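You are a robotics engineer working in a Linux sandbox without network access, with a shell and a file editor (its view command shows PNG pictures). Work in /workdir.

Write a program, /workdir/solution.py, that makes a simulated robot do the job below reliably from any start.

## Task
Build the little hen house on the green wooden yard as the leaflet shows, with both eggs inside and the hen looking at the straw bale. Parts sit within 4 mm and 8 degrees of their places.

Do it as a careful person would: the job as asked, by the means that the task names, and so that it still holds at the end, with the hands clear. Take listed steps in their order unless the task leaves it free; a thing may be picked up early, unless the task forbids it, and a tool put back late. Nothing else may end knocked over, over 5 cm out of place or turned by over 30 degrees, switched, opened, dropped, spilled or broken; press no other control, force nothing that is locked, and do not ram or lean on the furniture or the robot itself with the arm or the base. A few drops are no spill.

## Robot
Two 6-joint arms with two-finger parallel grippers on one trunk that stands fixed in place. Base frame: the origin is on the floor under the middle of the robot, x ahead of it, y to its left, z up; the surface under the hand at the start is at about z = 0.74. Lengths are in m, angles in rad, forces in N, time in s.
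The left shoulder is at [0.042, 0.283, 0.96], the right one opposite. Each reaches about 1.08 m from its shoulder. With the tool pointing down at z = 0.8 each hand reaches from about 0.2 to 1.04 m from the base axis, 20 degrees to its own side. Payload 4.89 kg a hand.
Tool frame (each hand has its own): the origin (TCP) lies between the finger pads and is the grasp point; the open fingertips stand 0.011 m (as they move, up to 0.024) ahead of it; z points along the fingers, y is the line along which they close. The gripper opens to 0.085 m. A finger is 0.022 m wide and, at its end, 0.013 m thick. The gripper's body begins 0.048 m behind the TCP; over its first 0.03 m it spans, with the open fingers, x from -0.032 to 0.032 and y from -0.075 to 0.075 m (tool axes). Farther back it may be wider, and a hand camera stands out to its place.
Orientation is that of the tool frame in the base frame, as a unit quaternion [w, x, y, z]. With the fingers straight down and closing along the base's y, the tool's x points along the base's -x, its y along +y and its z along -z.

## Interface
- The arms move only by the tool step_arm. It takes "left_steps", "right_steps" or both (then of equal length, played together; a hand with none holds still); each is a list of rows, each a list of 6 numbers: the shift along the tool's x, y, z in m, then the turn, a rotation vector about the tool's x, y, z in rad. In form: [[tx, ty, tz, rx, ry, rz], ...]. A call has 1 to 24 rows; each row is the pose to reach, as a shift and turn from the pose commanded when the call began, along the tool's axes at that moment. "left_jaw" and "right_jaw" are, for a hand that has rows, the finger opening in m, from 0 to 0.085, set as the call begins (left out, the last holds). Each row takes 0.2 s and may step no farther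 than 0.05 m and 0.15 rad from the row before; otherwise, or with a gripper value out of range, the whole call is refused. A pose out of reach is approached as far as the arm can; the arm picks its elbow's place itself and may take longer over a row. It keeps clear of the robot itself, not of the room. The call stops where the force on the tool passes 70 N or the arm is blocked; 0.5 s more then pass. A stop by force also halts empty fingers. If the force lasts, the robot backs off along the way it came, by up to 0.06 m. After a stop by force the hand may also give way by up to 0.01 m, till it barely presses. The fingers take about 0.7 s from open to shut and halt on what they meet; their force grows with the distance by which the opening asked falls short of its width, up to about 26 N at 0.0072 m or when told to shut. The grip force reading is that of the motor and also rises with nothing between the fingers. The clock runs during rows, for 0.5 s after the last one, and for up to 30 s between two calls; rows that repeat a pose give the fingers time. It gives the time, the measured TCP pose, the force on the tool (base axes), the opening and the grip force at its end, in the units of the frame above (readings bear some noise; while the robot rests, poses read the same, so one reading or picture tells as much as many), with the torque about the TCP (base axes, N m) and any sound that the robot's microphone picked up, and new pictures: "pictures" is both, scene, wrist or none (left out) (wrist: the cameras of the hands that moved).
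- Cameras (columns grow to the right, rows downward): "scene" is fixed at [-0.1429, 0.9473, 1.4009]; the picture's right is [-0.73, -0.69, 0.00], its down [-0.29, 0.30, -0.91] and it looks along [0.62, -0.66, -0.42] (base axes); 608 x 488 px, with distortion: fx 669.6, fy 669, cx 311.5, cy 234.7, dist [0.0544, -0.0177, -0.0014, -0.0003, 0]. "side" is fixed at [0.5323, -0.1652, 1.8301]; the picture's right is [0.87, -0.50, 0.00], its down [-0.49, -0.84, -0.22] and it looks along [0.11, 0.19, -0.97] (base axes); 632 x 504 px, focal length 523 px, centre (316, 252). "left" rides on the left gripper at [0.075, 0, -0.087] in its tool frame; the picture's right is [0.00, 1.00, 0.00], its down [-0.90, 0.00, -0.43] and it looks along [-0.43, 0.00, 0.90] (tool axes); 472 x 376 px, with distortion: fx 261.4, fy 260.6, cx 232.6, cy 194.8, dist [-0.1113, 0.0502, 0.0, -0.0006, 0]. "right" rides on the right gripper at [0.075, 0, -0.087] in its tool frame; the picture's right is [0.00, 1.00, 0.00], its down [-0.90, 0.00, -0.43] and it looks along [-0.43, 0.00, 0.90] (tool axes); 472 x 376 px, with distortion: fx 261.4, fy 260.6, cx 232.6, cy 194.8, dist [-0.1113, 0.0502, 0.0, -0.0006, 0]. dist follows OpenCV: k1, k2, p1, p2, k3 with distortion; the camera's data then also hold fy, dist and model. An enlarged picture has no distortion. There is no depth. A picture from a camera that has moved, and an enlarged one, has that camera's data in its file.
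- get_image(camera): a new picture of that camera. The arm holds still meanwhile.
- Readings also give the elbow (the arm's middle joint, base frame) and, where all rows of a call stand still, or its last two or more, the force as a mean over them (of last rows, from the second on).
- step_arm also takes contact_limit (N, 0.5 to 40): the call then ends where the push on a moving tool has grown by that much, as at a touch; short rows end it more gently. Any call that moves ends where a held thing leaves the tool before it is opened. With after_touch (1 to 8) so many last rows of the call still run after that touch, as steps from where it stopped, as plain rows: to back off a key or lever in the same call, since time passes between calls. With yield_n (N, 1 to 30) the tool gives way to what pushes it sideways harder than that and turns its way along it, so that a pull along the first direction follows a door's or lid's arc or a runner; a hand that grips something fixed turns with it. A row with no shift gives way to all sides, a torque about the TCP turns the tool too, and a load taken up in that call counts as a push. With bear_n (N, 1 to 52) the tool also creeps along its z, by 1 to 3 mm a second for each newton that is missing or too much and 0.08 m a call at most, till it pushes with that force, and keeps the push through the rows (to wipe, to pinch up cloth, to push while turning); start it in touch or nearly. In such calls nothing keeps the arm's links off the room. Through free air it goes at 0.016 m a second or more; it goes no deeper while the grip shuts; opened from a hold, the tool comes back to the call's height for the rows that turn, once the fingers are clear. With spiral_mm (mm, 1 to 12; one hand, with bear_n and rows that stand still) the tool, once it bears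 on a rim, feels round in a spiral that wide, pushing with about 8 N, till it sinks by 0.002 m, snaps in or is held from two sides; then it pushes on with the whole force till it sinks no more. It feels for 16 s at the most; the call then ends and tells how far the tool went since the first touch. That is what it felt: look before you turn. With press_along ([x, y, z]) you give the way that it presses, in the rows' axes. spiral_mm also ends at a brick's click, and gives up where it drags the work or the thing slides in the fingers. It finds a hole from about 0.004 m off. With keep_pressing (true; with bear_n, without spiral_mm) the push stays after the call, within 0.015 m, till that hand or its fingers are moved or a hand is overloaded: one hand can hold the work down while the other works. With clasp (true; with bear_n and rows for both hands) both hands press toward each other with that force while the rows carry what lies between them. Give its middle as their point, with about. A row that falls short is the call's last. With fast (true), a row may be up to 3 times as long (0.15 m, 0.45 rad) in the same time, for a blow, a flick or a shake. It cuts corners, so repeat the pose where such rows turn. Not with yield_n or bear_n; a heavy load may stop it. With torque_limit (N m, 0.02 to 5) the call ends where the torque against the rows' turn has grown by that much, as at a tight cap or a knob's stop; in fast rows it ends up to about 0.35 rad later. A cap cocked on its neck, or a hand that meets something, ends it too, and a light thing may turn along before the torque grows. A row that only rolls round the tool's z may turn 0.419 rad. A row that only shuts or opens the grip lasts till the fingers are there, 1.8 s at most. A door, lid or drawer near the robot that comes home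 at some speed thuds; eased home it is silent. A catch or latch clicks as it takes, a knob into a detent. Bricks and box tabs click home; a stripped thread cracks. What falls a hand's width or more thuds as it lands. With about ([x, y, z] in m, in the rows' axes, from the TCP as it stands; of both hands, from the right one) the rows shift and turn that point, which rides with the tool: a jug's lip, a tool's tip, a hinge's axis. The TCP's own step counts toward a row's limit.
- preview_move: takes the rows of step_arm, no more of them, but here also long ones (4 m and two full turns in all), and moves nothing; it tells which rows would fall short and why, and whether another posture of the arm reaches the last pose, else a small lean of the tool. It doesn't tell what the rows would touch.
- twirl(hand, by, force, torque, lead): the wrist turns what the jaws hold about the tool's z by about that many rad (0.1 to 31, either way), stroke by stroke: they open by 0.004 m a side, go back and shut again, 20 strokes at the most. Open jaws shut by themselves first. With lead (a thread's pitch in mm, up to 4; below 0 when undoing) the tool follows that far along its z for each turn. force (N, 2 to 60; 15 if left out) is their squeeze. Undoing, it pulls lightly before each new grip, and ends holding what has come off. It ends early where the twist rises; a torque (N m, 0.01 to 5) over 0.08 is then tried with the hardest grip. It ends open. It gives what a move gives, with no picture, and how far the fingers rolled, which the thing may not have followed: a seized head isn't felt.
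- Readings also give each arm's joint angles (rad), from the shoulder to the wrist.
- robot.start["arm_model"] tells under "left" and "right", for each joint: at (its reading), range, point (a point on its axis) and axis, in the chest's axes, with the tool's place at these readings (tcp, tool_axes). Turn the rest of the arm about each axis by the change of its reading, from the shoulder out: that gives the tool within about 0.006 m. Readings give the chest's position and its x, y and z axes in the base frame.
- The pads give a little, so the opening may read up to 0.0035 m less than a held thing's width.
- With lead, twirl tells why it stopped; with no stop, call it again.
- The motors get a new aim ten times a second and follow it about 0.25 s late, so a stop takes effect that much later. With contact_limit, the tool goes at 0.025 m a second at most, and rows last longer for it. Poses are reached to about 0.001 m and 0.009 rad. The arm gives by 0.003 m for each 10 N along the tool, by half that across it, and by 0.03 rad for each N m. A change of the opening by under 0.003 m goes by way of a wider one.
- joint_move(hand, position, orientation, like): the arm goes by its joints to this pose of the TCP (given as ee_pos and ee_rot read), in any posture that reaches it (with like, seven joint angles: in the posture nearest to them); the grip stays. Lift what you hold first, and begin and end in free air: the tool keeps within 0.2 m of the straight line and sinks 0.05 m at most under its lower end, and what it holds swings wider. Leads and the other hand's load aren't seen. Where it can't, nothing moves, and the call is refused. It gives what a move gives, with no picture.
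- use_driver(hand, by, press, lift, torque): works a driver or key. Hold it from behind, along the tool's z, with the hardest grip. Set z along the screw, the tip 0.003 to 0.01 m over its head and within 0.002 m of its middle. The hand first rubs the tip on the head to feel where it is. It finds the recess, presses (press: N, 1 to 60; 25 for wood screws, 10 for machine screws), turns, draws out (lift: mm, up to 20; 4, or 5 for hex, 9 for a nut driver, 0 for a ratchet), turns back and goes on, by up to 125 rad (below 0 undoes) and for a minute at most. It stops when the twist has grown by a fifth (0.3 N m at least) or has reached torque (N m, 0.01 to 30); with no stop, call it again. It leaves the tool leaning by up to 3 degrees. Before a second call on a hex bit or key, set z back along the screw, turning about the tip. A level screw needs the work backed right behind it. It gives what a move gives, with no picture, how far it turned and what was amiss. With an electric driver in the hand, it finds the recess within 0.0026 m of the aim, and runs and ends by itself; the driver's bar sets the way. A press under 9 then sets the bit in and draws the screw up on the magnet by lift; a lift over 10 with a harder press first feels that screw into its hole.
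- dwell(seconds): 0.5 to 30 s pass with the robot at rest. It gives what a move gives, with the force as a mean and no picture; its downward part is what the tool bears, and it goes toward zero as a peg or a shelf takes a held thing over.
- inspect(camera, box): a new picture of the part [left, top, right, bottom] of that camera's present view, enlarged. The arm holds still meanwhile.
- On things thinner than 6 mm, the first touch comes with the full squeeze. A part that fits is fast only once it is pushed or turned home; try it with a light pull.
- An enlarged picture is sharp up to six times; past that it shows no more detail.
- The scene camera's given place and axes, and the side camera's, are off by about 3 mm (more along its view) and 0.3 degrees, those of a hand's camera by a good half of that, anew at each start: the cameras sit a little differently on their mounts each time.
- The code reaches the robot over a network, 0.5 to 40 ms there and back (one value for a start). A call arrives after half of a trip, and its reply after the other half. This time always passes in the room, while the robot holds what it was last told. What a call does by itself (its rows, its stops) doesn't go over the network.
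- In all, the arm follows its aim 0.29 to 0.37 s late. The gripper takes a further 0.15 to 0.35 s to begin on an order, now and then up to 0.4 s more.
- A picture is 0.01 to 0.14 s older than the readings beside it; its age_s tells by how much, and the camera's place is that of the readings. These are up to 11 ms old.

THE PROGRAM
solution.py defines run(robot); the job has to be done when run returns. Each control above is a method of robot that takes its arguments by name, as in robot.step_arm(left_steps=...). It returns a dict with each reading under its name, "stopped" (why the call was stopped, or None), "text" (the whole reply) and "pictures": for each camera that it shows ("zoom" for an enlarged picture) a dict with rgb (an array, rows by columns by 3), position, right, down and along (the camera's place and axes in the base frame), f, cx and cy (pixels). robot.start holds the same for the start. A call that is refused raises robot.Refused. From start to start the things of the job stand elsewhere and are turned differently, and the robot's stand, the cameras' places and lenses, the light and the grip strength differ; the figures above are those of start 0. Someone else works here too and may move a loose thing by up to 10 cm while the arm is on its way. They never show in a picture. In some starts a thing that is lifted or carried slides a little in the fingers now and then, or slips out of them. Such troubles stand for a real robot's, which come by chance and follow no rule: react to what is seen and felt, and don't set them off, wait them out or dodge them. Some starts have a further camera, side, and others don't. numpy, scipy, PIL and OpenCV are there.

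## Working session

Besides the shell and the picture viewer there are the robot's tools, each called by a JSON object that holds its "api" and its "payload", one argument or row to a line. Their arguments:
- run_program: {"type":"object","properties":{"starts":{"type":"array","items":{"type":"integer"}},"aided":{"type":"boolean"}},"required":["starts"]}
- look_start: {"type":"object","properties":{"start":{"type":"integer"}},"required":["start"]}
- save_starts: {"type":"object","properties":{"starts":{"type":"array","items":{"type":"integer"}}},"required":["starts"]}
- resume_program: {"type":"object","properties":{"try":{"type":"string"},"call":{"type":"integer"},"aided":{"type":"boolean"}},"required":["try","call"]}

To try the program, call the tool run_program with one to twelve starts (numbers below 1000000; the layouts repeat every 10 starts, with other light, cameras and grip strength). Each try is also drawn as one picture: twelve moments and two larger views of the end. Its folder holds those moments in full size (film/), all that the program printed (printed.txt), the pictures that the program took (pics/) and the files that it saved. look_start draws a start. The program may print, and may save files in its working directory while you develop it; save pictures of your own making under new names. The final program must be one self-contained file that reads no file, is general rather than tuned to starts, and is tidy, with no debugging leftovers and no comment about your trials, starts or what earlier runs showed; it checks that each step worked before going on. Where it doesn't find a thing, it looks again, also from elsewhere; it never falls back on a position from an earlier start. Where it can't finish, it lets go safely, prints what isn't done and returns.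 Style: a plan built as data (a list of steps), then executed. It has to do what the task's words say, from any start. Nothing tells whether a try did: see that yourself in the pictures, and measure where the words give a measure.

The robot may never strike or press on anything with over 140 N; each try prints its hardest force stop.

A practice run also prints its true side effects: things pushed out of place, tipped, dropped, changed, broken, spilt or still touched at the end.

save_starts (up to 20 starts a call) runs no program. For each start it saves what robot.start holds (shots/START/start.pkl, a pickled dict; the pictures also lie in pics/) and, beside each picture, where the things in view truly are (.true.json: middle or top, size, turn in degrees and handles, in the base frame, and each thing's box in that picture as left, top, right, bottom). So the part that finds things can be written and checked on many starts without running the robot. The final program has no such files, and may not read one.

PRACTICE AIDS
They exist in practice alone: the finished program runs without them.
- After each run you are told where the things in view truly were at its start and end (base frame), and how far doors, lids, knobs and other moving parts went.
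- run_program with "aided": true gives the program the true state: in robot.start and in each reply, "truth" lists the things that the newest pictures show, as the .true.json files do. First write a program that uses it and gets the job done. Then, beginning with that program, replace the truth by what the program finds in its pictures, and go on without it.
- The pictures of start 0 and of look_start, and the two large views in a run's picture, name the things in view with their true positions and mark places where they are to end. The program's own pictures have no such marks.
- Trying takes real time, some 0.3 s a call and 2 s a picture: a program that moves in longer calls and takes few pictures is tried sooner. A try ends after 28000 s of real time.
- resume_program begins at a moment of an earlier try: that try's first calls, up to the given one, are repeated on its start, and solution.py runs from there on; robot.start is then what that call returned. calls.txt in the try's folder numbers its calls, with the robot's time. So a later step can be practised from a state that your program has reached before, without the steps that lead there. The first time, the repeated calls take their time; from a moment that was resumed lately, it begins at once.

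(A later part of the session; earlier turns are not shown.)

```bash
cd /workdir; cat src/40_robot.py src/50_grasps.py
```

```text
# ---------------------------------------------------------------- the robot

DOWN = turn(Y, 180)
MOUNT = shift(0.075, 0, -0.087) @ turn(Y, -25.45) @ turn(Z, 90)
OPEN = 0.085
SKYLINE = 0.87  # nothing that lies or stands loose on the table is higher than this
LINK = 0.07     # no link of an arm reaches farther than this from its skeleton


class Trouble(Exception):
    """A step went wrong in a way that looking again may mend."""


class Chain:
    """The kinematics of a six-joint arm in its elbow-up posture."""

    def __init__(self, model, chest, sign):
        points, across = np.array(model['point']) + chest, np.array(model['axis'][1])
        self.sign, self.base, self.limits = sign, points[0], np.delete(model['range'], 2, axis=0)
        inboard = (self.base - points) @ across
        flat = points + inboard[:, None] * across
        self.upper, self.fore = norm(flat[3] - flat[1]), norm(flat[4] - flat[3])
        self.offset, self.wrist = inboard[5], norm((flat[6] - flat[5])[:2])
        self.hand = points[5, 2] - model['tcp'][2] - chest[2]

    def angles(self, tools):
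        """The joint angles that come nearest to a tool pose, or to each of many."""
        x, y, z, position = np.moveaxis(tools[..., :3, :], (-1, -2), (0, 1))
        reach = (position.T - self.hand * z.T - self.base).T
        bearing = np.arctan2(reach[1], reach[0]) + np.arcsin(np.clip(self.offset / np.hypot(reach[0], reach[1]), -1, 1))

        def outward(vector):
            return vector[0] * np.cos(bearing) + vector[1] * np.sin(bearing)

        pitch = np.arctan2(outward(z), -z[2])
        out, up = outward(reach) - self.wrist * np.cos(pitch), reach[2] - self.wrist * np.sin(pitch)
        elbow = np.arccos(np.clip((out ** 2 + up ** 2 - self.upper ** 2 - self.fore ** 2) / (2 * self.upper * self.fore), -1, 1))
        shoulder = np.arctan2(out, up) - np.arctan2(self.fore * np.sin(elbow), self.upper + self.fore * np.cos(elbow))
        tilt = np.arccos(np.clip(self.sign * (z[0] * np.sin(bearing) - z[1] * np.cos(bearing)), -1, 1))
        roll = np.arctan2(*(outward(axis) * np.cos(pitch) + axis[2] * np.sin(pitch) for axis in (y, -x)))
        return np.stack([-self.sign * bearing, shoulder, elbow, shoulder + elbow + pitch, tilt, -self.sign * roll], -1)

    def allows(self, angles, ease=1.0):
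        """Whether the joints stay off their ends and the arm isn't stretched or folded, with an ease from 0 to 1."""
        inside = np.all(np.abs(angles - self.limits.mean(1)) < np.ptp(self.limits, axis=1) / 2 - 0.04 - 0.11 * ease, axis=-1)
        elbow, tilt = angles[..., 2], angles[..., 4]
        return inside & (elbow > 0.15 + 0.2 * ease) & (elbow < 2.5) & (np.abs(np.cos(tilt)) < 0.95 - 0.03 * ease)

    def forward(self, angles):
        """The tool's pose and the arm's skeleton at some joint angles."""
        bearing, shoulder, elbow, roll = -self.sign * angles[0], angles[1], angles[1] + angles[2], -self.sign * angles[5]
        outward, across = np.array([np.cos(bearing), np.sin(bearing), 0]), np.array([-np.sin(bearing), np.cos(bearing), 0])
        joint = self.base + self.upper * (np.sin(shoulder) * outward + np.cos(shoulder) * Z)
        end = joint + self.fore * (np.sin(elbow) * outward + np.cos(elbow) * Z)
        axis, inboard = np.cos(angles[3] - elbow) * outward + np.sin(angles[3] - elbow) * Z, -self.offset * across
        z = np.sin(angles[4]) * np.cross(across, axis) - self.sign * np.cos(angles[4]) * across
        x = -np.cos(roll) * axis - np.sin(roll) * np.cross(z, axis)
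        centre = end + inboard + self.wrist * axis
        skeleton = [self.base + inboard, joint + inboard, joint, end, end + inboard, centre, centre + 0.06 * z]
        return pose(centre + self.hand * z, np.c_[x, np.cross(z, x), z]), np.array(skeleton)


class Posture:
    """The space that an arm takes up, with its hand and what that holds."""

    def __init__(self, chain, angles, opening, held=None):
        self.tool, skeleton = chain.forward(angles)
        self.balls = np.vstack([np.linspace(a, b, count, endpoint=False)
                                for a, b, count in zip(skeleton, skeleton[1:], (8, 2, 8, 3, 2, 2))] + [skeleton[-1]])
        self.things = [hand_at(self.tool, opening)] + ([Thing(held.shape, self.tool @ held.pose)] if held else [])

    def room(self, scene, limit):
        """The room between all this and some things, up to a limit."""
        for thing in self.things:
            limit = gap(thing, scene, limit)
        return link_room(self.balls[:17], self.things, link_room(self.balls, scene, limit))

    def arm_room(self, other, limit):
        """The room between the links of this arm and all of another one, and the other way round."""
        limit = min(limit, norm(self.balls[:, None] - other.balls).min() - 2 * LINK)
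        return link_room(self.balls, other.things, link_room(other.balls, self.things, limit))


def link_room(balls, things, limit):
    for thing in things:
        if limit > 0 and norm(balls - thing.centre).min() < thing.shape.radius + LINK + limit:
            limit = thing.shape.clearance(apply(inverse(thing.pose), balls), limit + LINK) - LINK
    return limit


class Arm:
    """One arm: its readings, its plain moves and its camera. `held` is the part in its fingers, in the tool frame."""

    def __init__(self, body, side, sign):
        self.body, self.side, self.sign = body, side, sign
        self.chain = Chain(body.reply['arm_model'][side], np.array(body.reply['chest position']), sign)
        self.aim, self.jaw, self.held, self.mount, self.gains = self.tool, OPEN, None, MOUNT, np.ones(3)

    @property
    def other(self):
        return next(arm for arm in self.body.arms if arm is not self)

    @property
    def tool(self):
        reply = self.body.reply
        return pose(reply[f'{self.side}_ee_pos'], Rotation.from_quat(np.roll(reply[f'{self.side}_ee_rot'], -1)).as_matrix())

    @property
    def width(self):
        return self.body.reply[f'{self.side}_width']

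    @property
    def now(self):
        return Posture(self.chain, self.chain.angles(self.tool), self.width, self.held)

    def posture(self, tool, opening, held=None, ease=1.0):
        """The arm at a tool pose; None where that is out of reach."""
        angles = self.chain.angles(tool)
        return Posture(self.chain, angles, opening, held) if self.chain.allows(angles, ease) else None

    def follow(self, poses, jaw=None, rest=0, **options):
        """Goes through tool poses, and tells whether the arm stopped before the last one."""
        poses = list(poses) + [poses[-1]] * rest
        for first in range(0, len(poses), 24):
            steps = [inverse(self.aim) @ matrix for matrix in poses[first:first + 24]]
            rows = {f'{self.side}_steps': [np.r_[step[:3, 3], to_rotvec(step[:3, :3])].tolist() for step in steps]}
            if jaw is not None and first == 0:
                self.jaw = rows[f'{self.side}_jaw'] = float(np.clip(jaw, 0, OPEN))
            try:
                self.body.reply = reply = self.body.robot.step_arm(**rows, **options)
            except self.body.robot.Refused as refusal:
                raise Trouble(f'a move was refused: {refusal}') from refusal
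            astray = reply['stopped'] or 'bear_n' in options or 'out of reach' in reply['text']
            self.aim = self.tool if astray else squared(self.aim @ steps[-1])
            if reply['stopped']:
                return True
        return False

    def slide(self, goal, pace=0.02, **options):
        """Goes straight to a pose, by a pace a row, and tells whether the arm stopped before it."""
        twist = difference(goal, self.aim)
        rows = int(max(norm(twist[:3]) / pace, norm(twist[3:]) / 0.1)) + 1
        return self.follow([nudged(self.aim, twist * (k + 1) / rows) for k in range(rows)], **options)

    def settle(self, goal, tolerance, point=np.zeros(3)):
        """Corrects the aim till a point of the tool frame reads within a tolerance of where it is at the goal."""
        there = shift(*point)
        for _ in range(8):
            twist = difference(goal @ there, self.tool @ there)
            twist[3:] *= norm(twist[3:]) > 0.008
            if norm(twist[:3]) < tolerance and not twist[3:].any():
                return
            if self.slide(nudged(self.aim @ there, 0.75 * twist) @ inverse(there), rest=1):
                raise Trouble(f'the {self.side} arm was stopped')

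    def set_jaw(self, opening):
        self.follow([self.aim], jaw=opening, rest=1)

    def check_hold(self):
        if self.width < 1.5 * MM or 'left the' in (self.body.reply['stopped'] or ''):
            raise Trouble(f'the {self.held.shape.name} slipped out of the fingers')

    def rise(self, scene):
        """Lifts the hand straight up for as long as it stands close to things."""
        for _ in range(5):
            if self.now.room(scene, 0.01) < 5 * MM and self.posture(shift(z=0.025) @ self.aim, self.width, ease=0):
                self.slide(shift(z=0.025) @ self.aim, pace=0.005, contact_limit=15)

    def view(self, points=None):
        """A picture from the hand's camera, enlarged to show some points if they are given."""
        if points is None:
            picture = self.body.robot.get_image(camera=self.side)['pictures'][self.side]
        else:
            picture = self.body.robot.inspect(camera=self.side, box=self.box_around(points))['pictures']['zoom']
        axes = np.c_[picture['right'], picture['down'], picture['along']]
        tool = squared(pose(self.tool[:3, 3], axes @ MOUNT[:3, :3].T))
        return View(picture, tool @ self.mount, self.side, [hand_at(arm.tool, arm.width) for arm in self.body.arms], self.gains)

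    def box_around(self, points):
        lens = self.body.lenses[self.side]
        local, size = apply(inverse(self.tool @ self.mount), points), np.array(lens['rgb'].shape[1::-1])
        flat = np.clip(local[:, :2] / np.maximum(local[:, 2:], 0.01), -1, 1)
        k1, k2 = lens.get('dist', (0, 0))[:2]
        square = (flat ** 2).sum(1, keepdims=True)
        pixels = np.clip(lens['f'] * flat * (1 + k1 * square + k2 * square ** 2) + (lens['cx'], lens['cy']), 0, size)
        half = size / 2 * np.clip(((np.ptp(pixels, axis=0) + 24) / size).max(), 1 / 6, 1)
        middle = np.clip((pixels.min(0) + pixels.max(0)) / 2, half, size - half)
        return np.r_[middle - half, middle + half].round().astype(int).tolist()


class Body:
    """The whole robot and its latest readings."""

    def __init__(self, robot):
        self.robot, self.reply, self.lenses = robot, robot.start, robot.start['pictures']
        self.arms = [Arm(self, 'left', 1), Arm(self, 'right', -1)]


# ---------------------------------------------------------------- ways through the air

def reachable(arm, tool):
    """The pose, drawn toward the arm's base as far as it takes to reach it."""
    inward = unit((arm.chain.base - tool[:3, 3]) * (1, 1, 0))
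    poses = (shift(*inward * distance) @ tool for distance in np.arange(0, 0.3, 0.01))
    return next((matrix for matrix in poses if arm.chain.allows(arm.chain.angles(matrix))), tool)


def rows_through(chain, poses):
    """Joint angles in short steps through some poses. The first and last legs are straight, the others go by the joints."""
    rows = []
    for leg, (start, end) in enumerate(zip(poses, poses[1:])):
        twist, one, other = difference(end, start), chain.angles(start), chain.angles(end)
        if len(poses) > 2 and leg in (0, len(poses) - 2):
            count = int(np.ceil(norm(twist[:3]) / 0.025))
            rows += [chain.angles(nudged(start, twist * (k + 1) / count)) for k in range(count)]
        else:
            tools = [chain.forward(angles)[0] for angles in np.linspace(one, other, 13)]
            steps = np.array([difference(a, b) for a, b in zip(tools, tools[1:])])
            count = int(12 * max(norm(steps[:, :3]).max() / 0.04, norm(steps[:, 3:]).max() / 0.13)) + 1
            rows += list(np.linspace(one, other, count + 1)[1:])
    return rows


def way(arm, goal, scene):
    """Tool poses that take an arm to a goal over the things of the scene and past the other arm; None if none do."""
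    other = arm.other.now
    obstacles = scene + other.things

    def posture(angles):
        return Posture(arm.chain, angles, arm.width if arm.held else max(arm.width, arm.jaw), arm.held)

    def room(there, limit):
        return there.arm_room(other, there.room(obstacles, limit))

    def clear(angles):
        there = posture(angles)
        wanted = min([0.015] + [0.7 * spare + 0.1 * norm(there.tool[:3, 3] - end.tool[:3, 3]) for end, spare in zip(ends, spares)])
        return arm.chain.allows(angles, -0.2) and room(there, wanted) > 0.999 * wanted

    ends = [posture(arm.chain.angles(tool)) for tool in (arm.aim, goal)]
    spares = [max(room(end, 0.025), 0) for end in ends]
    if not spares[1] or not arm.chain.allows(arm.chain.angles(goal), 0):
        return None
    top = max([SKYLINE] + [thing.corners[:, 2].max() for thing in scene if thing.shape is not LEAFLET])
    lifts = [top - min(thing.corners[:, 2].min() for thing in end.things) for end in ends]
    ways = [[]] if norm(goal[:3, 3] - arm.aim[:3, 3]) < 0.05 else []
    for above in (0.03, 0.09, 0.16):
        up, down = (reachable(arm, shift(z=max(lift + above, 0)) @ end.tool) for end, lift in zip(ends, lifts))
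        ways += [[up, down], [up, parking(arm), down]]
    for vias in ways:
        rows = rows_through(arm.chain, [arm.aim, *vias, goal])
        if all(clear(angles) for angles in rows):
            return [arm.chain.forward(angles)[0] for angles in rows]
    return None


def parking(arm):
    """Where a hand waits, high up and on its own side."""
    return shift(0.5, 0.4 * arm.sign, 1.12) @ DOWN


def camera_at(eye, yaw, pitch):
    """The tool pose that puts the hand's camera at a place, looking toward yaw and by pitch off straight down."""
    tool = turn(Z, yaw) @ turn(Y, 25.45 - pitch) @ DOWN
    return shift(*eye - (tool @ MOUNT)[:3, 3]) @ tool


def viewpoints(arm, points, scene, eyes, distance):
    """Tool poses for a picture of some points, the best first: unhindered, and unlike the views from the given eyes."""
    centre, options = (points.min(0) + points.max(0)) / 2, []
    for yaw, pitch, reach in itertools.product(range(-180, 180, 20), (15, 35, 55), distance + np.array([0, 0.06, 0.12])):
        direction = apply(turn(Z, yaw) @ turn(Y, -pitch), -Z)
        eye = centre - reach * direction
        tool = camera_at(eye, yaw, pitch + 10)
        if np.isfinite(cost := strain(arm, tool)) and hand_at(tool, OPEN).corners[:, 2].min() > SKYLINE:
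            hidden = np.mean(cast(scene, eye, unit(points - eye))[0] < norm(points - eye) - 3 * MM)
            alike = sum(np.exp(-(angle(direction, unit(centre - other)) / 50) ** 2) for other in eyes)
            options.append((2 * hidden + alike + 2 * reach + 0.01 * cost + 0.001 * turn_between(tool, arm.aim), tool))
    return [tool for _, tool in sorted(options, key=lambda option: option[0])]


def strain(arm, tools):
    """How awkward tool poses are for an arm: leaning, far off, or with the camera turned away; endless if out of reach."""
    lean, outward = angle(tools[..., :3, 2], -Z), (tools[..., :3, 3] - arm.chain.base) * (1, 1, 0)
    cost = 0.3 * lean + 30 * norm(outward) + 2 * (unit(outward) * tools[..., :3, 0]).sum(-1)
    return np.where(arm.chain.allows(arm.chain.angles(tools)) & (lean < 92), cost, np.inf)


# ---------------------------------------------------------------- grasps

BITES = np.array([2, 3, 4.5, 6, 8, 10, 13, 17, 22, 28, 36, 44]) * MM
SPREAD = 0.007      # how much wider than a part the fingers stand around it
STANDOFF = 0.06     # from how far back the hand comes in along its fingers
HOVER = 0.02        # how high over the rim of its place a part is held for measuring
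ROOMY = 0.006       # more room than this around the hand is no better
CRAMP = 0.012       # divided by the room around the hand, this adds to a grasp's cost


@dataclass(eq=False)
class Grasp:
    """A tool pose in a part's frame, the width between the pads there, and how poor a hold it gives."""
    part: Part
    tool: np.ndarray
    width: float
    cost: float

    def fits(self):
        """Whether the hand gets there without touching the part."""
        stages = [(0, 2 * MM)] + [(back, SPREAD) for back in (0, 0.012, 0.025, 0.04)]
        return all(gap(hand_at(self.tool @ shift(z=-back), self.width + spread), [Thing(self.part, np.eye(4))], 0.6 * MM) > 0.5 * MM
                   for back, spread in stages)


def pinch_grasps(part, shape, axis, width, middle):
    """The grasps that close along an axis on a part, or on a piece of it, from where its faces meet the pads."""
    balance = np.average([solid.centre for solid in part.solids], 0, [solid.volume for solid in part.solids])
    steps, up = np.arange(-shape.radius, shape.radius, MM), unit(np.cross(axis, X if abs(axis @ X) < 0.9 else Y))
    origin = shape.centre + axis * (axis @ (middle - shape.centre))
    contact = origin + (steps[:, None, None] * up + steps[:, None] * np.cross(axis, up)).reshape(-1, 3)
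    for side in (axis, -axis):
        contact = contact[shape.distance(contact + side * (width / 2 - 0.6 * MM)) < 0]
        contact = contact[shape.distance(contact + side * (width / 2 + 0.6 * MM)) > 0]
    for degrees in range(0, 360, 15):
        axes = turn(axis, degrees)[:3, :3] @ np.c_[np.cross(axis, up), axis, up]
        across, plane, deep = (contact @ axes).T
        for offset in (across.min() + across.max()) / 2 + np.arange(-6, 7) * max(4 * MM, part.radius / 7):
            strip = np.abs(across - offset) < 0.011
            if not strip.any() or not across.min() - 6 * MM < offset < across.max() + 6 * MM:
                continue
            for tip in deep[strip].min() + BITES[BITES < np.ptp(deep[strip]) + 8 * MM]:
                touched = contact[strip & (deep < tip) & (deep > tip - 0.037)]
                if len(touched) >= 12:
                    lever, off_pad = touched.mean(0) - balance, abs((touched.mean(0) @ axes)[0] - offset)
                    cost = 300 / np.sqrt(len(touched)) * (1 + norm(lever) / 0.05)
                    cost += (0.6 * abs(lever @ np.cross(axis, Z)) + off_pad) / MM
                    tool = pose(axes @ (offset, plane[0], tip - tip_depth(width)), axes)
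                    yield from (Grasp(part, tool @ roll, width, cost) for roll in about_z(2))


@functools.cache
def grasp_stock(part):
    """A part's grasps on flat faces, and those on its round solids."""
    flat = [pinch_grasps(part, part, axis, width * MM, np.array(middle) * MM) for axis, width, middle in part.pinches]
    rounds = [pinch_grasps(part, Shape(part.solids[index]), axis, width * MM, np.zeros(3)) for axis, width, index in part.rounds]
    return list(itertools.chain(*flat)), list(itertools.chain(*rounds))


def grasps(thing):
    """The ways to hold a part; those on round solids are turned to close level, as the part lies."""
    flat, rounds = grasp_stock(thing.shape)
    up = thing.pose[2, :3]
    level = turn(Z, heading(up) + 90 if abs(up[2]) < 0.95 else -heading(thing.pose[:3, 0]))
    return flat + [replace(grasp, tool=level @ grasp.tool) for grasp in rounds]


def grabs(thing):
    """Rough holds from above, on whatever lies between the pads, for a part that is too hemmed in for a proper grasp."""
    points, found = apply(thing.pose, thing.shape.wire), []
    for anchor, yaw, offset, bite in itertools.product(spread_out(points, 20), range(0, 180, 15), (-0.007, 0, 0.007), BITES[1:6:2]):
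        tips = shift(*anchor) @ turn(Z, yaw) @ DOWN @ shift(offset, 0, bite)
        local = apply(inverse(tips), points)
        local = local[(np.abs(local[:, 0]) < 0.011) & (local[:, 2] < 0)]
        local = local[np.argsort(local[:, 1])]
        pieces = np.split(local, np.flatnonzero(np.diff(local[:, 1]) > 0.02) + 1)
        piece = min(pieces, key=lambda piece: np.abs(piece[:, 1]).min())
        low, high = piece[0, 1], piece[-1, 1]
        one, other = (piece[np.abs(piece[:, 1] - side) < MM].mean(0) for side in (low, high))
        skew, margin = angle(unit(other - one), Y), min(-one[2], -other[2], 0.011 - abs(one[0]), 0.011 - abs(other[0]))
        if 2 * MM < high - low < OPEN - SPREAD and skew < 30 and margin > MM:
            tool = inverse(thing.pose) @ tips @ shift(0, (low + high) / 2, -tip_depth(high - low))
            cost = 1.5 * skew + 80 * MM / margin + 0.5 * norm(anchor - thing.centre) / MM
            found += [Grasp(thing.shape, tool @ roll, high - low, cost) for roll in about_z(2)]
    return found


def elbow_room(arm, tool, width, rise, scene, ease=1.0):
    """The room that an arm has at a grasp, on the way in along its fingers and rising by a height; 0 if out of reach."""
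    stages = [(tool @ shift(z=-back), width + SPREAD) for back in (0, 0.015, 0.03, STANDOFF)]
    stages += [(shift(z=height) @ tool, width) for height in np.linspace(0, rise, int(rise / 0.015) + 2)]
    room = ROOMY
    for matrix, opening in stages:
        posture = arm.posture(matrix, opening, ease=ease)
        room = posture.room(scene, room) if posture else 0
        if room < 0.7 * MM * ease:
            return 0
    return room


class Access:
    """What it costs an arm to hold a thing with each of some grasps, on the best of the thing's twins."""

    def __init__(self, arm, thing, choice, scene):
        self.arm, self.thing, self.grasps = arm, thing, choice
        self.others, self.rise = [other for other in scene if other is not thing], thing.shape.depth + HOVER
        self.tools = (thing.pose @ np.array(thing.shape.twins))[:, None] @ np.array([grasp.tool for grasp in choice])
        self.strains = np.maximum(strain(arm, self.tools), strain(arm, shift(z=self.rise) @ self.tools))
        self.least = self.strains.min(0) + CRAMP / ROOMY

    def best(self, index):
        """The cost and the twin for the grasp with this index; None if it can't be taken."""
        grasp, least, twin = self.grasps[index], np.inf, None
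        for option in np.argsort(self.strains[:, index]):
            if self.strains[option, index] + CRAMP / ROOMY >= least - 1 or not grasp.fits:
                break
            room = elbow_room(self.arm, self.tools[option, index], grasp.width, self.rise, self.others)
            if room and self.strains[option, index] + CRAMP / room < least:
                least, twin = self.strains[option, index] + CRAMP / room, self.thing.shape.twins[option]
        return None if twin is None else (least, twin)


@dataclass
class Pick:
    """An arm, a thing, and the grasp to take on one of its twins."""
    cost: float
    arm: Arm
    thing: Thing
    twin: np.ndarray
    grasp: Grasp

    @property
    def tool(self):
        return self.thing.pose @ self.twin @ self.grasp.tool


def best_picks(arms, things, scene, count, holds=grasps):
    """The best few unlike picks of the first of some things, with grasps that the arm can take on all of them."""
    every, found = holds(things[0]), []
    accesses = [[Access(arm, thing, every, scene) for thing in things] for arm in arms]
    bounds = np.array([[grasp.cost for grasp in every] + sum(access.least for access in row) for row in accesses])
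    for which, index in zip(*np.unravel_index(np.argsort(bounds, axis=None)[:np.isfinite(bounds).sum()], bounds.shape)):
        arm, grasp = arms[which], every[index]
        if len(found) >= count and bounds[which, index] > found[count - 1].cost - 1:
            break
        if count > 1 and any(pick.arm is arm and np.abs(pick.grasp.tool - grasp.tool).max(0) @ (0, 1, 1, 70) < 0.5 for pick in found):
            continue
        results = list(itertools.takewhile(bool, (access.best(index) for access in accesses[which])))
        if len(results) == len(things):
            found.append(Pick(grasp.cost + sum(cost for cost, _ in results), arm, things[0], results[0][1], grasp))
            found.sort(key=lambda pick: pick.cost)
    return found[:count]


def meeting(first, second, spots, scene):
    """A pose for a part, at one of the spots, where two arms can hold it; each is an (arm, tool on the part, width)."""
    rotations = Rotation.random(6000, random_state=DICE).as_matrix()
    poses = np.array([pose(spot, rotation) for spot, rotation in zip(itertools.cycle(spots), rotations)])
    costs = sum(np.maximum(strain(arm, poses @ tool), strain(arm, poses @ tool @ shift(z=-STANDOFF))) ** 2
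                for arm, tool, _ in (first, second))
    for matrix in poses[np.argsort(costs)[:min(np.isfinite(costs).sum(), 150)]]:
        giving, taking = ([arm.posture(matrix @ tool @ shift(z=-back), width + SPREAD) for back in (0, STANDOFF)]
                          for arm, tool, width in (first, second))
        if (all(one.arm_room(other, 0.03) > 0.025 for one in giving for other in taking)
                and all(posture.room(scene, 0.03) > 0.025 for posture in giving + taking)):
            return matrix
    return None


def relay(firsts, place, spots, scene):
    """A way from one of some picks to the place through the other hand: that pick, and the other hand's at their meeting."""
    seconds = {arm: best_picks([arm], [place], scene, 40) for arm in {first.arm.other for first in firsts}}
    pairs = [(first, second, twin) for first in firsts for second in seconds[first.arm.other] for twin in place.shape.twins]
    for first, second, twin in sorted(pairs, key=lambda pair: pair[0].cost + pair[1].cost):
        holds = [(pick.arm, turned @ pick.grasp.tool, pick.grasp.width) for pick, turned in ((first, first.twin), (second, twin))]
        giving, taking = ([hand_at(tool @ shift(z=-back), width + SPREAD) for back in (0, 0.02, 0.04)] for _, tool, width in holds)
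        giving.append(hand_at(*holds[0][1:]))
        if all(gap(hand, giving, 4 * MM) > 3 * MM for hand in taking + [hand_at(*holds[1][1:])]):
            matrix = meeting(*holds, spots, scene)
            if matrix is not None:
                return first, Pick(second.cost, second.arm, Thing(place.shape, matrix), twin, second.grasp)
    return None
```

```bash
cd /workdir; cat src/60_site.py
```

```text
# ---------------------------------------------------------------- knowing where things are

# Places for the left hand's camera as x, y, z, yaw, pitch; the right hand mirrors them.
# The lookouts are in the base frame, the others in the yard's.
LOOKOUTS = [(0.48, 0.18, 1.2, 0, 38), (0.65, 0.4, 1.2, -70, 40), (0.4, 0.15, 1.3, 0, 25)]
AROUND_YARD = [(-0.11, 0, 0.27, 0, 23), (-0.075, -0.11, 0.26, 70, 33), (-0.075, 0.11, 0.26, -70, 33), (-0.24, 0, 0.23, 0, 50)]
OVER_TABLE = [(-0.08, 0.08, 0.33, 0, 55), (-0.15, 0.17, 0.33, 0, 25), (-0.15, 0.4, 0.33, 0, 25), (0, 0.44, 0.33, -15, 48),
              (0.15, 0.36, 0.33, 130, 25), (0.15, 0.12, 0.33, 130, 25)]
TABLE_MIDDLE, TABLE_EXTENT = (0.05, 0, TABLE_TOP * MM), (0.27, 0.55)
STEPS = {step.name: step for step in PLAN}


class Site:
    """What the robot knows of the table, and its ways of looking at it.

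    A part is loose, built in (by its step's name), held by an arm, or lost; a lost one has poses where it may be."""

    def __init__(self, robot):
        self.arms = Body(robot).arms
        self.yard, self.fixed, self.loose, self.built, self.lost = None, [], [], {}, []

    @property
    def scene(self):
        return self.fixed + self.loose + list(self.built.values())

    def travel(self, arm, goal, jaw=None):
        """Takes a hand to a pose through the air."""
        if jaw is not None:
            arm.jaw = jaw
        rows = way(arm, goal, self.scene)
        if rows is None:
            raise Trouble(f'the {arm.side} hand has no free way')
        if arm.follow(rows, jaw=jaw, rest=2):
            raise Trouble(f'the {arm.side} arm was stopped on its way')

    def park(self, arm):
        if not arm.held and norm(arm.aim[:3, 3] - parking(arm)[:3, 3]) > 0.01:
            self.travel(arm, parking(arm))

    def tour(self, frame, stations, points=None):
        """Pictures from each free hand at each of some stations."""
        views = []
        for arm in self.arms:
            self.park(arm.other)
            for x, y, z, yaw, pitch in () if arm.held else stations:
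                goal = reachable(arm, frame @ camera_at(np.array([x, y * arm.sign, z]), yaw * arm.sign, pitch))
                if way(arm, goal, self.scene):
                    self.travel(arm, goal, OPEN)
                    views.append(arm.view(points))
        return views

    def watch(self, arm, things, eyes, busy=()):
        """Takes a hand to where it sees some things from a new side, clear of the postures that the other arm will take."""
        points = spread_out(np.vstack([apply(thing.pose, thing.shape.wire) for thing in things]), 60)
        distance = 0.17 + 0.6 * norm(np.ptp(points, axis=0))
        hands = [thing for posture in busy for thing in posture.things]
        blockers = [thing for thing in self.scene if thing not in things] + hands[:1]
        for tool in viewpoints(arm, points, blockers, eyes, min(distance, 0.33)):
            there = arm.posture(tool, OPEN)
            if (there.room(self.scene + hands, 0.025) > 0.02
                    and all(there.arm_room(posture, 0.03) > 0.025 for posture in busy) and way(arm, tool, self.scene)):
                self.travel(arm, tool, OPEN)
                return True
        return False

    def look_around(self, things, count=3):
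        """Pictures of some things from several sides, by the nearer hand."""
        arm = min(self.arms, key=lambda arm: norm(things[0].centre - arm.chain.base) + bool(arm.held))
        self.park(arm.other)
        views = []
        while len(views) < count and self.watch(arm, things, [view.eye for view in views]):
            views.append(arm.view(np.vstack([thing.corners for thing in things])))
        return views

    def spot_yard(self, yaws):
        """The yard as seen from afar."""
        for station in LOOKOUTS:
            views = self.tour(np.eye(4), [station])
            yard, seen = level_candidates(YARD, views, [], np.array([0.7, 0, 0.775]), (0.35, 0.5), yaws)[0]
            if seen.share > 0.25:
                return yard
        raise Trouble("the yard isn't to be seen")

    def find_yard(self):
        """Finds the yard, then learns from it its exact pose, how the cameras sit on the hands and their colour casts."""
        yard = self.spot_yard(np.arange(0, 360, 3))
        views = self.tour(yard.pose, AROUND_YARD, yard.corners)
        mounts = [Unknown(np.eye(4), slack(2, 0.3), views=[view for view in views if view.camera == arm.side]) for arm in self.arms]
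        before = [mount.views[0].pose for mount in mounts]
        fit([yard], views, [], [Unknown(yard.pose, slack((20, 20, 8), (0.01, 0.01, 2)), [yard])] + mounts, (6, 4, 2, 1, 0.5))
        if likeness(yard, views, []).share < 0.5:
            raise Trouble("the yard isn't where it seemed to be")
        for arm, mount, first in zip(self.arms, mounts, before):
            arm.mount, arm.gains = arm.mount @ inverse(first) @ mount.views[0].pose, white_balance(mount.views)
        self.yard, self.fixed = yard, [yard, Thing(BRACKETS, yard.pose), Thing(GROUND, yard.pose)]

    def follow_yard(self):
        """Looks whether the yard has been moved; if so, all that stands on its board is taken to have moved with it."""
        riders = [thing for thing in self.scene if thing.shape is not LEAFLET]
        for from_afar in (False, True):
            if from_afar:
                change = self.spot_yard(heading(self.yard.pose[:3, 0]) + np.arange(-60, 60, 3)).pose @ inverse(self.yard.pose)
                for thing in riders:
                    thing.pose = shift(z=-change[2, 3]) @ change @ thing.pose
            views, unknown = self.look_around([self.yard]), Unknown(self.yard.pose, slack((3, 3, 0.3), (0.01, 0.01, 1.5)), riders)
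            align(self.yard, views, self.scene, unknown)
            fit([self.yard], views, self.scene, [unknown], (1.5, 0.7))
            if likeness(self.yard, views, self.scene).share > 0.4:
                return
        raise Trouble("the yard isn't to be seen")

    def survey(self):
        """Looks over the table for the leaflet, the holders and all parts that aren't known yet."""
        frame = self.yard.pose @ shift(*DICE.normal(size=3) * (0.015, 0.015, 0))
        views, middle = self.tour(frame, OVER_TABLE), apply(self.yard.pose, TABLE_MIDDLE)
        yaw, holders = heading(self.yard.pose[:3, 0]), []
        for shape, centre, extent, yaws in (
                [(LEAFLET, apply(self.yard.pose, (0.27, 0, -0.026)), (0.15, 0.3), yaw + np.arange(-30, 30))]
                + [(holder, middle + 0.025 * Z, TABLE_EXTENT, np.arange(-90, 90, 2)) for holder in SEATS]):
            if all(thing.shape is not shape for thing in self.fixed):
                thing, seen = level_candidates(shape, views, self.scene, centre, extent, yaws)[0]
                if seen.share > 0.32:
                    self.fixed.append(thing)
                    holders += [thing] * (shape in SEATS)
        for holder in holders:
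            tall = [Thing(part, holder.pose @ seat) for part, seats in SEATS[holder.shape].items() for seat in seats]
            close = self.look_around([holder] + tall)
            measure(holder, close, self.scene, slack(1, (0.01, 0.01, 0.5)))
            self.loose += seated_parts(holder, close, self.scene)
        for part in sorted(self.missing(), key=lambda part: -part.radius * (part.colour != WOOD)):
            self.find(part, views, middle, TABLE_EXTENT)

    def missing(self):
        """The parts of the plan that are nowhere to be had."""
        known = self.loose + list(self.built.values()) + [arm.held for arm in self.arms if arm.held]
        return list((Counter(step.part for step in PLAN) - Counter(thing.shape for thing in known)).elements())

    def find(self, part, views, centre, extent, hints=()):
        """Seeks a part in pictures, and makes sure of each find from close by."""
        found = loose_candidates(part, views, self.scene, centre, extent)
        found += rated([Thing(part, hint) for hint in hints], views, self.scene, slack(3, 4))
        places = [shift(*thing.centre) for thing, seen in sorted(found, key=lambda pair: -pair[1].share) if seen.share > 0.1]
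        for place in distinct(places, part.radius, 1, 3):
            near = [thing for thing, _ in found if norm(thing.centre - place[:3, 3]) < part.radius]
            close = self.look_around(near)
            below = np.r_[place[:2, 3], centre[2]]
            options = loose_candidates(part, close, self.scene, below, (part.radius + 0.03,) * 2)
            thing, seen = max(options + rated(near, close, self.scene, slack(2, 4)), key=lambda pair: pair[1].weight)
            if seen.share > 0.42 and gap(thing, self.loose + list(self.built.values()), MM) > -3 * MM:
                self.loose.append(thing)
                return True
        return False

    def lose(self, thing, *hints):
        """Notes that a part is no longer where it was known to be."""
        self.loose = [other for other in self.loose if other is not thing]
        self.built = {name: other for name, other in self.built.items() if other is not thing}
        self.lost.append((thing, [thing.pose, *hints]))

    def find_lost(self):
        """Seeks each lost part near where it was last, then all over the table."""
        while self.lost:
            thing, hints = self.lost.pop()
            below = np.r_[thing.centre[:2], apply(self.yard.pose, TABLE_MIDDLE)[2]]
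            self.find(thing.shape, self.look_around([Thing(PATCH, shift(*below))], 4), below, (0.2, 0.2), hints)
        if self.missing():
            self.survey()

    def review(self, things):
        """Looks at parts again. Those that have gone are lost, and those that have left their places are loose."""
        views = self.look_around(things)
        for thing in things:
            again = Thing(thing.shape, thing.pose)
            seen = measure(again, views, [other for other in self.scene if other is not thing], slack(1.5, 2))
            if seen.refutes:
                self.lose(thing)
            elif seen.weight > 40:
                thing.pose = again.pose
        for name, thing in list(self.built.items()):
            if not self.sits(thing, STEPS[name]):
                self.loose.append(self.built.pop(name))

    def sits(self, thing, step):
        """Whether a part is in its step's place. Its pose becomes that of the twin which is turned like the place."""
        place = self.yard.pose @ step.place
        thing.pose = min((thing.pose @ twin for twin in thing.shape.twins), key=lambda matrix: turn_between(matrix, place))
        turned = angle(thing.pose[:3, 2], Z) / 2 if step.part is EGG else turn_between(thing.pose, place)
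        return norm(thing.centre - apply(place, step.part.centre)) < 3 * MM and turned < 6

    def place(self, step):
        """Where a step's part has to go, given how the parts that receive it really stand."""
        planned, actual = [], []
        for name in step.on:
            corners = self.built[name].shape.corners
            top = corners[corners[:, 2] > corners[:, 2].max() - 12 * MM]
            planned += list(apply(self.yard.pose @ STEPS[name].place, top))
            actual += list(apply(self.built[name].pose, top))
        if not planned:
            return self.yard.pose @ step.place
        before, after = np.mean(planned, 0), np.mean(actual, 0)
        yaw = np.cross(planned - before, actual - after)[:, 2].sum() / ((planned - before)[:, :2] ** 2).sum()
        return shift(*after) @ turn(Z, yaw / DEG) @ shift(*-before) @ self.yard.pose @ step.place
```

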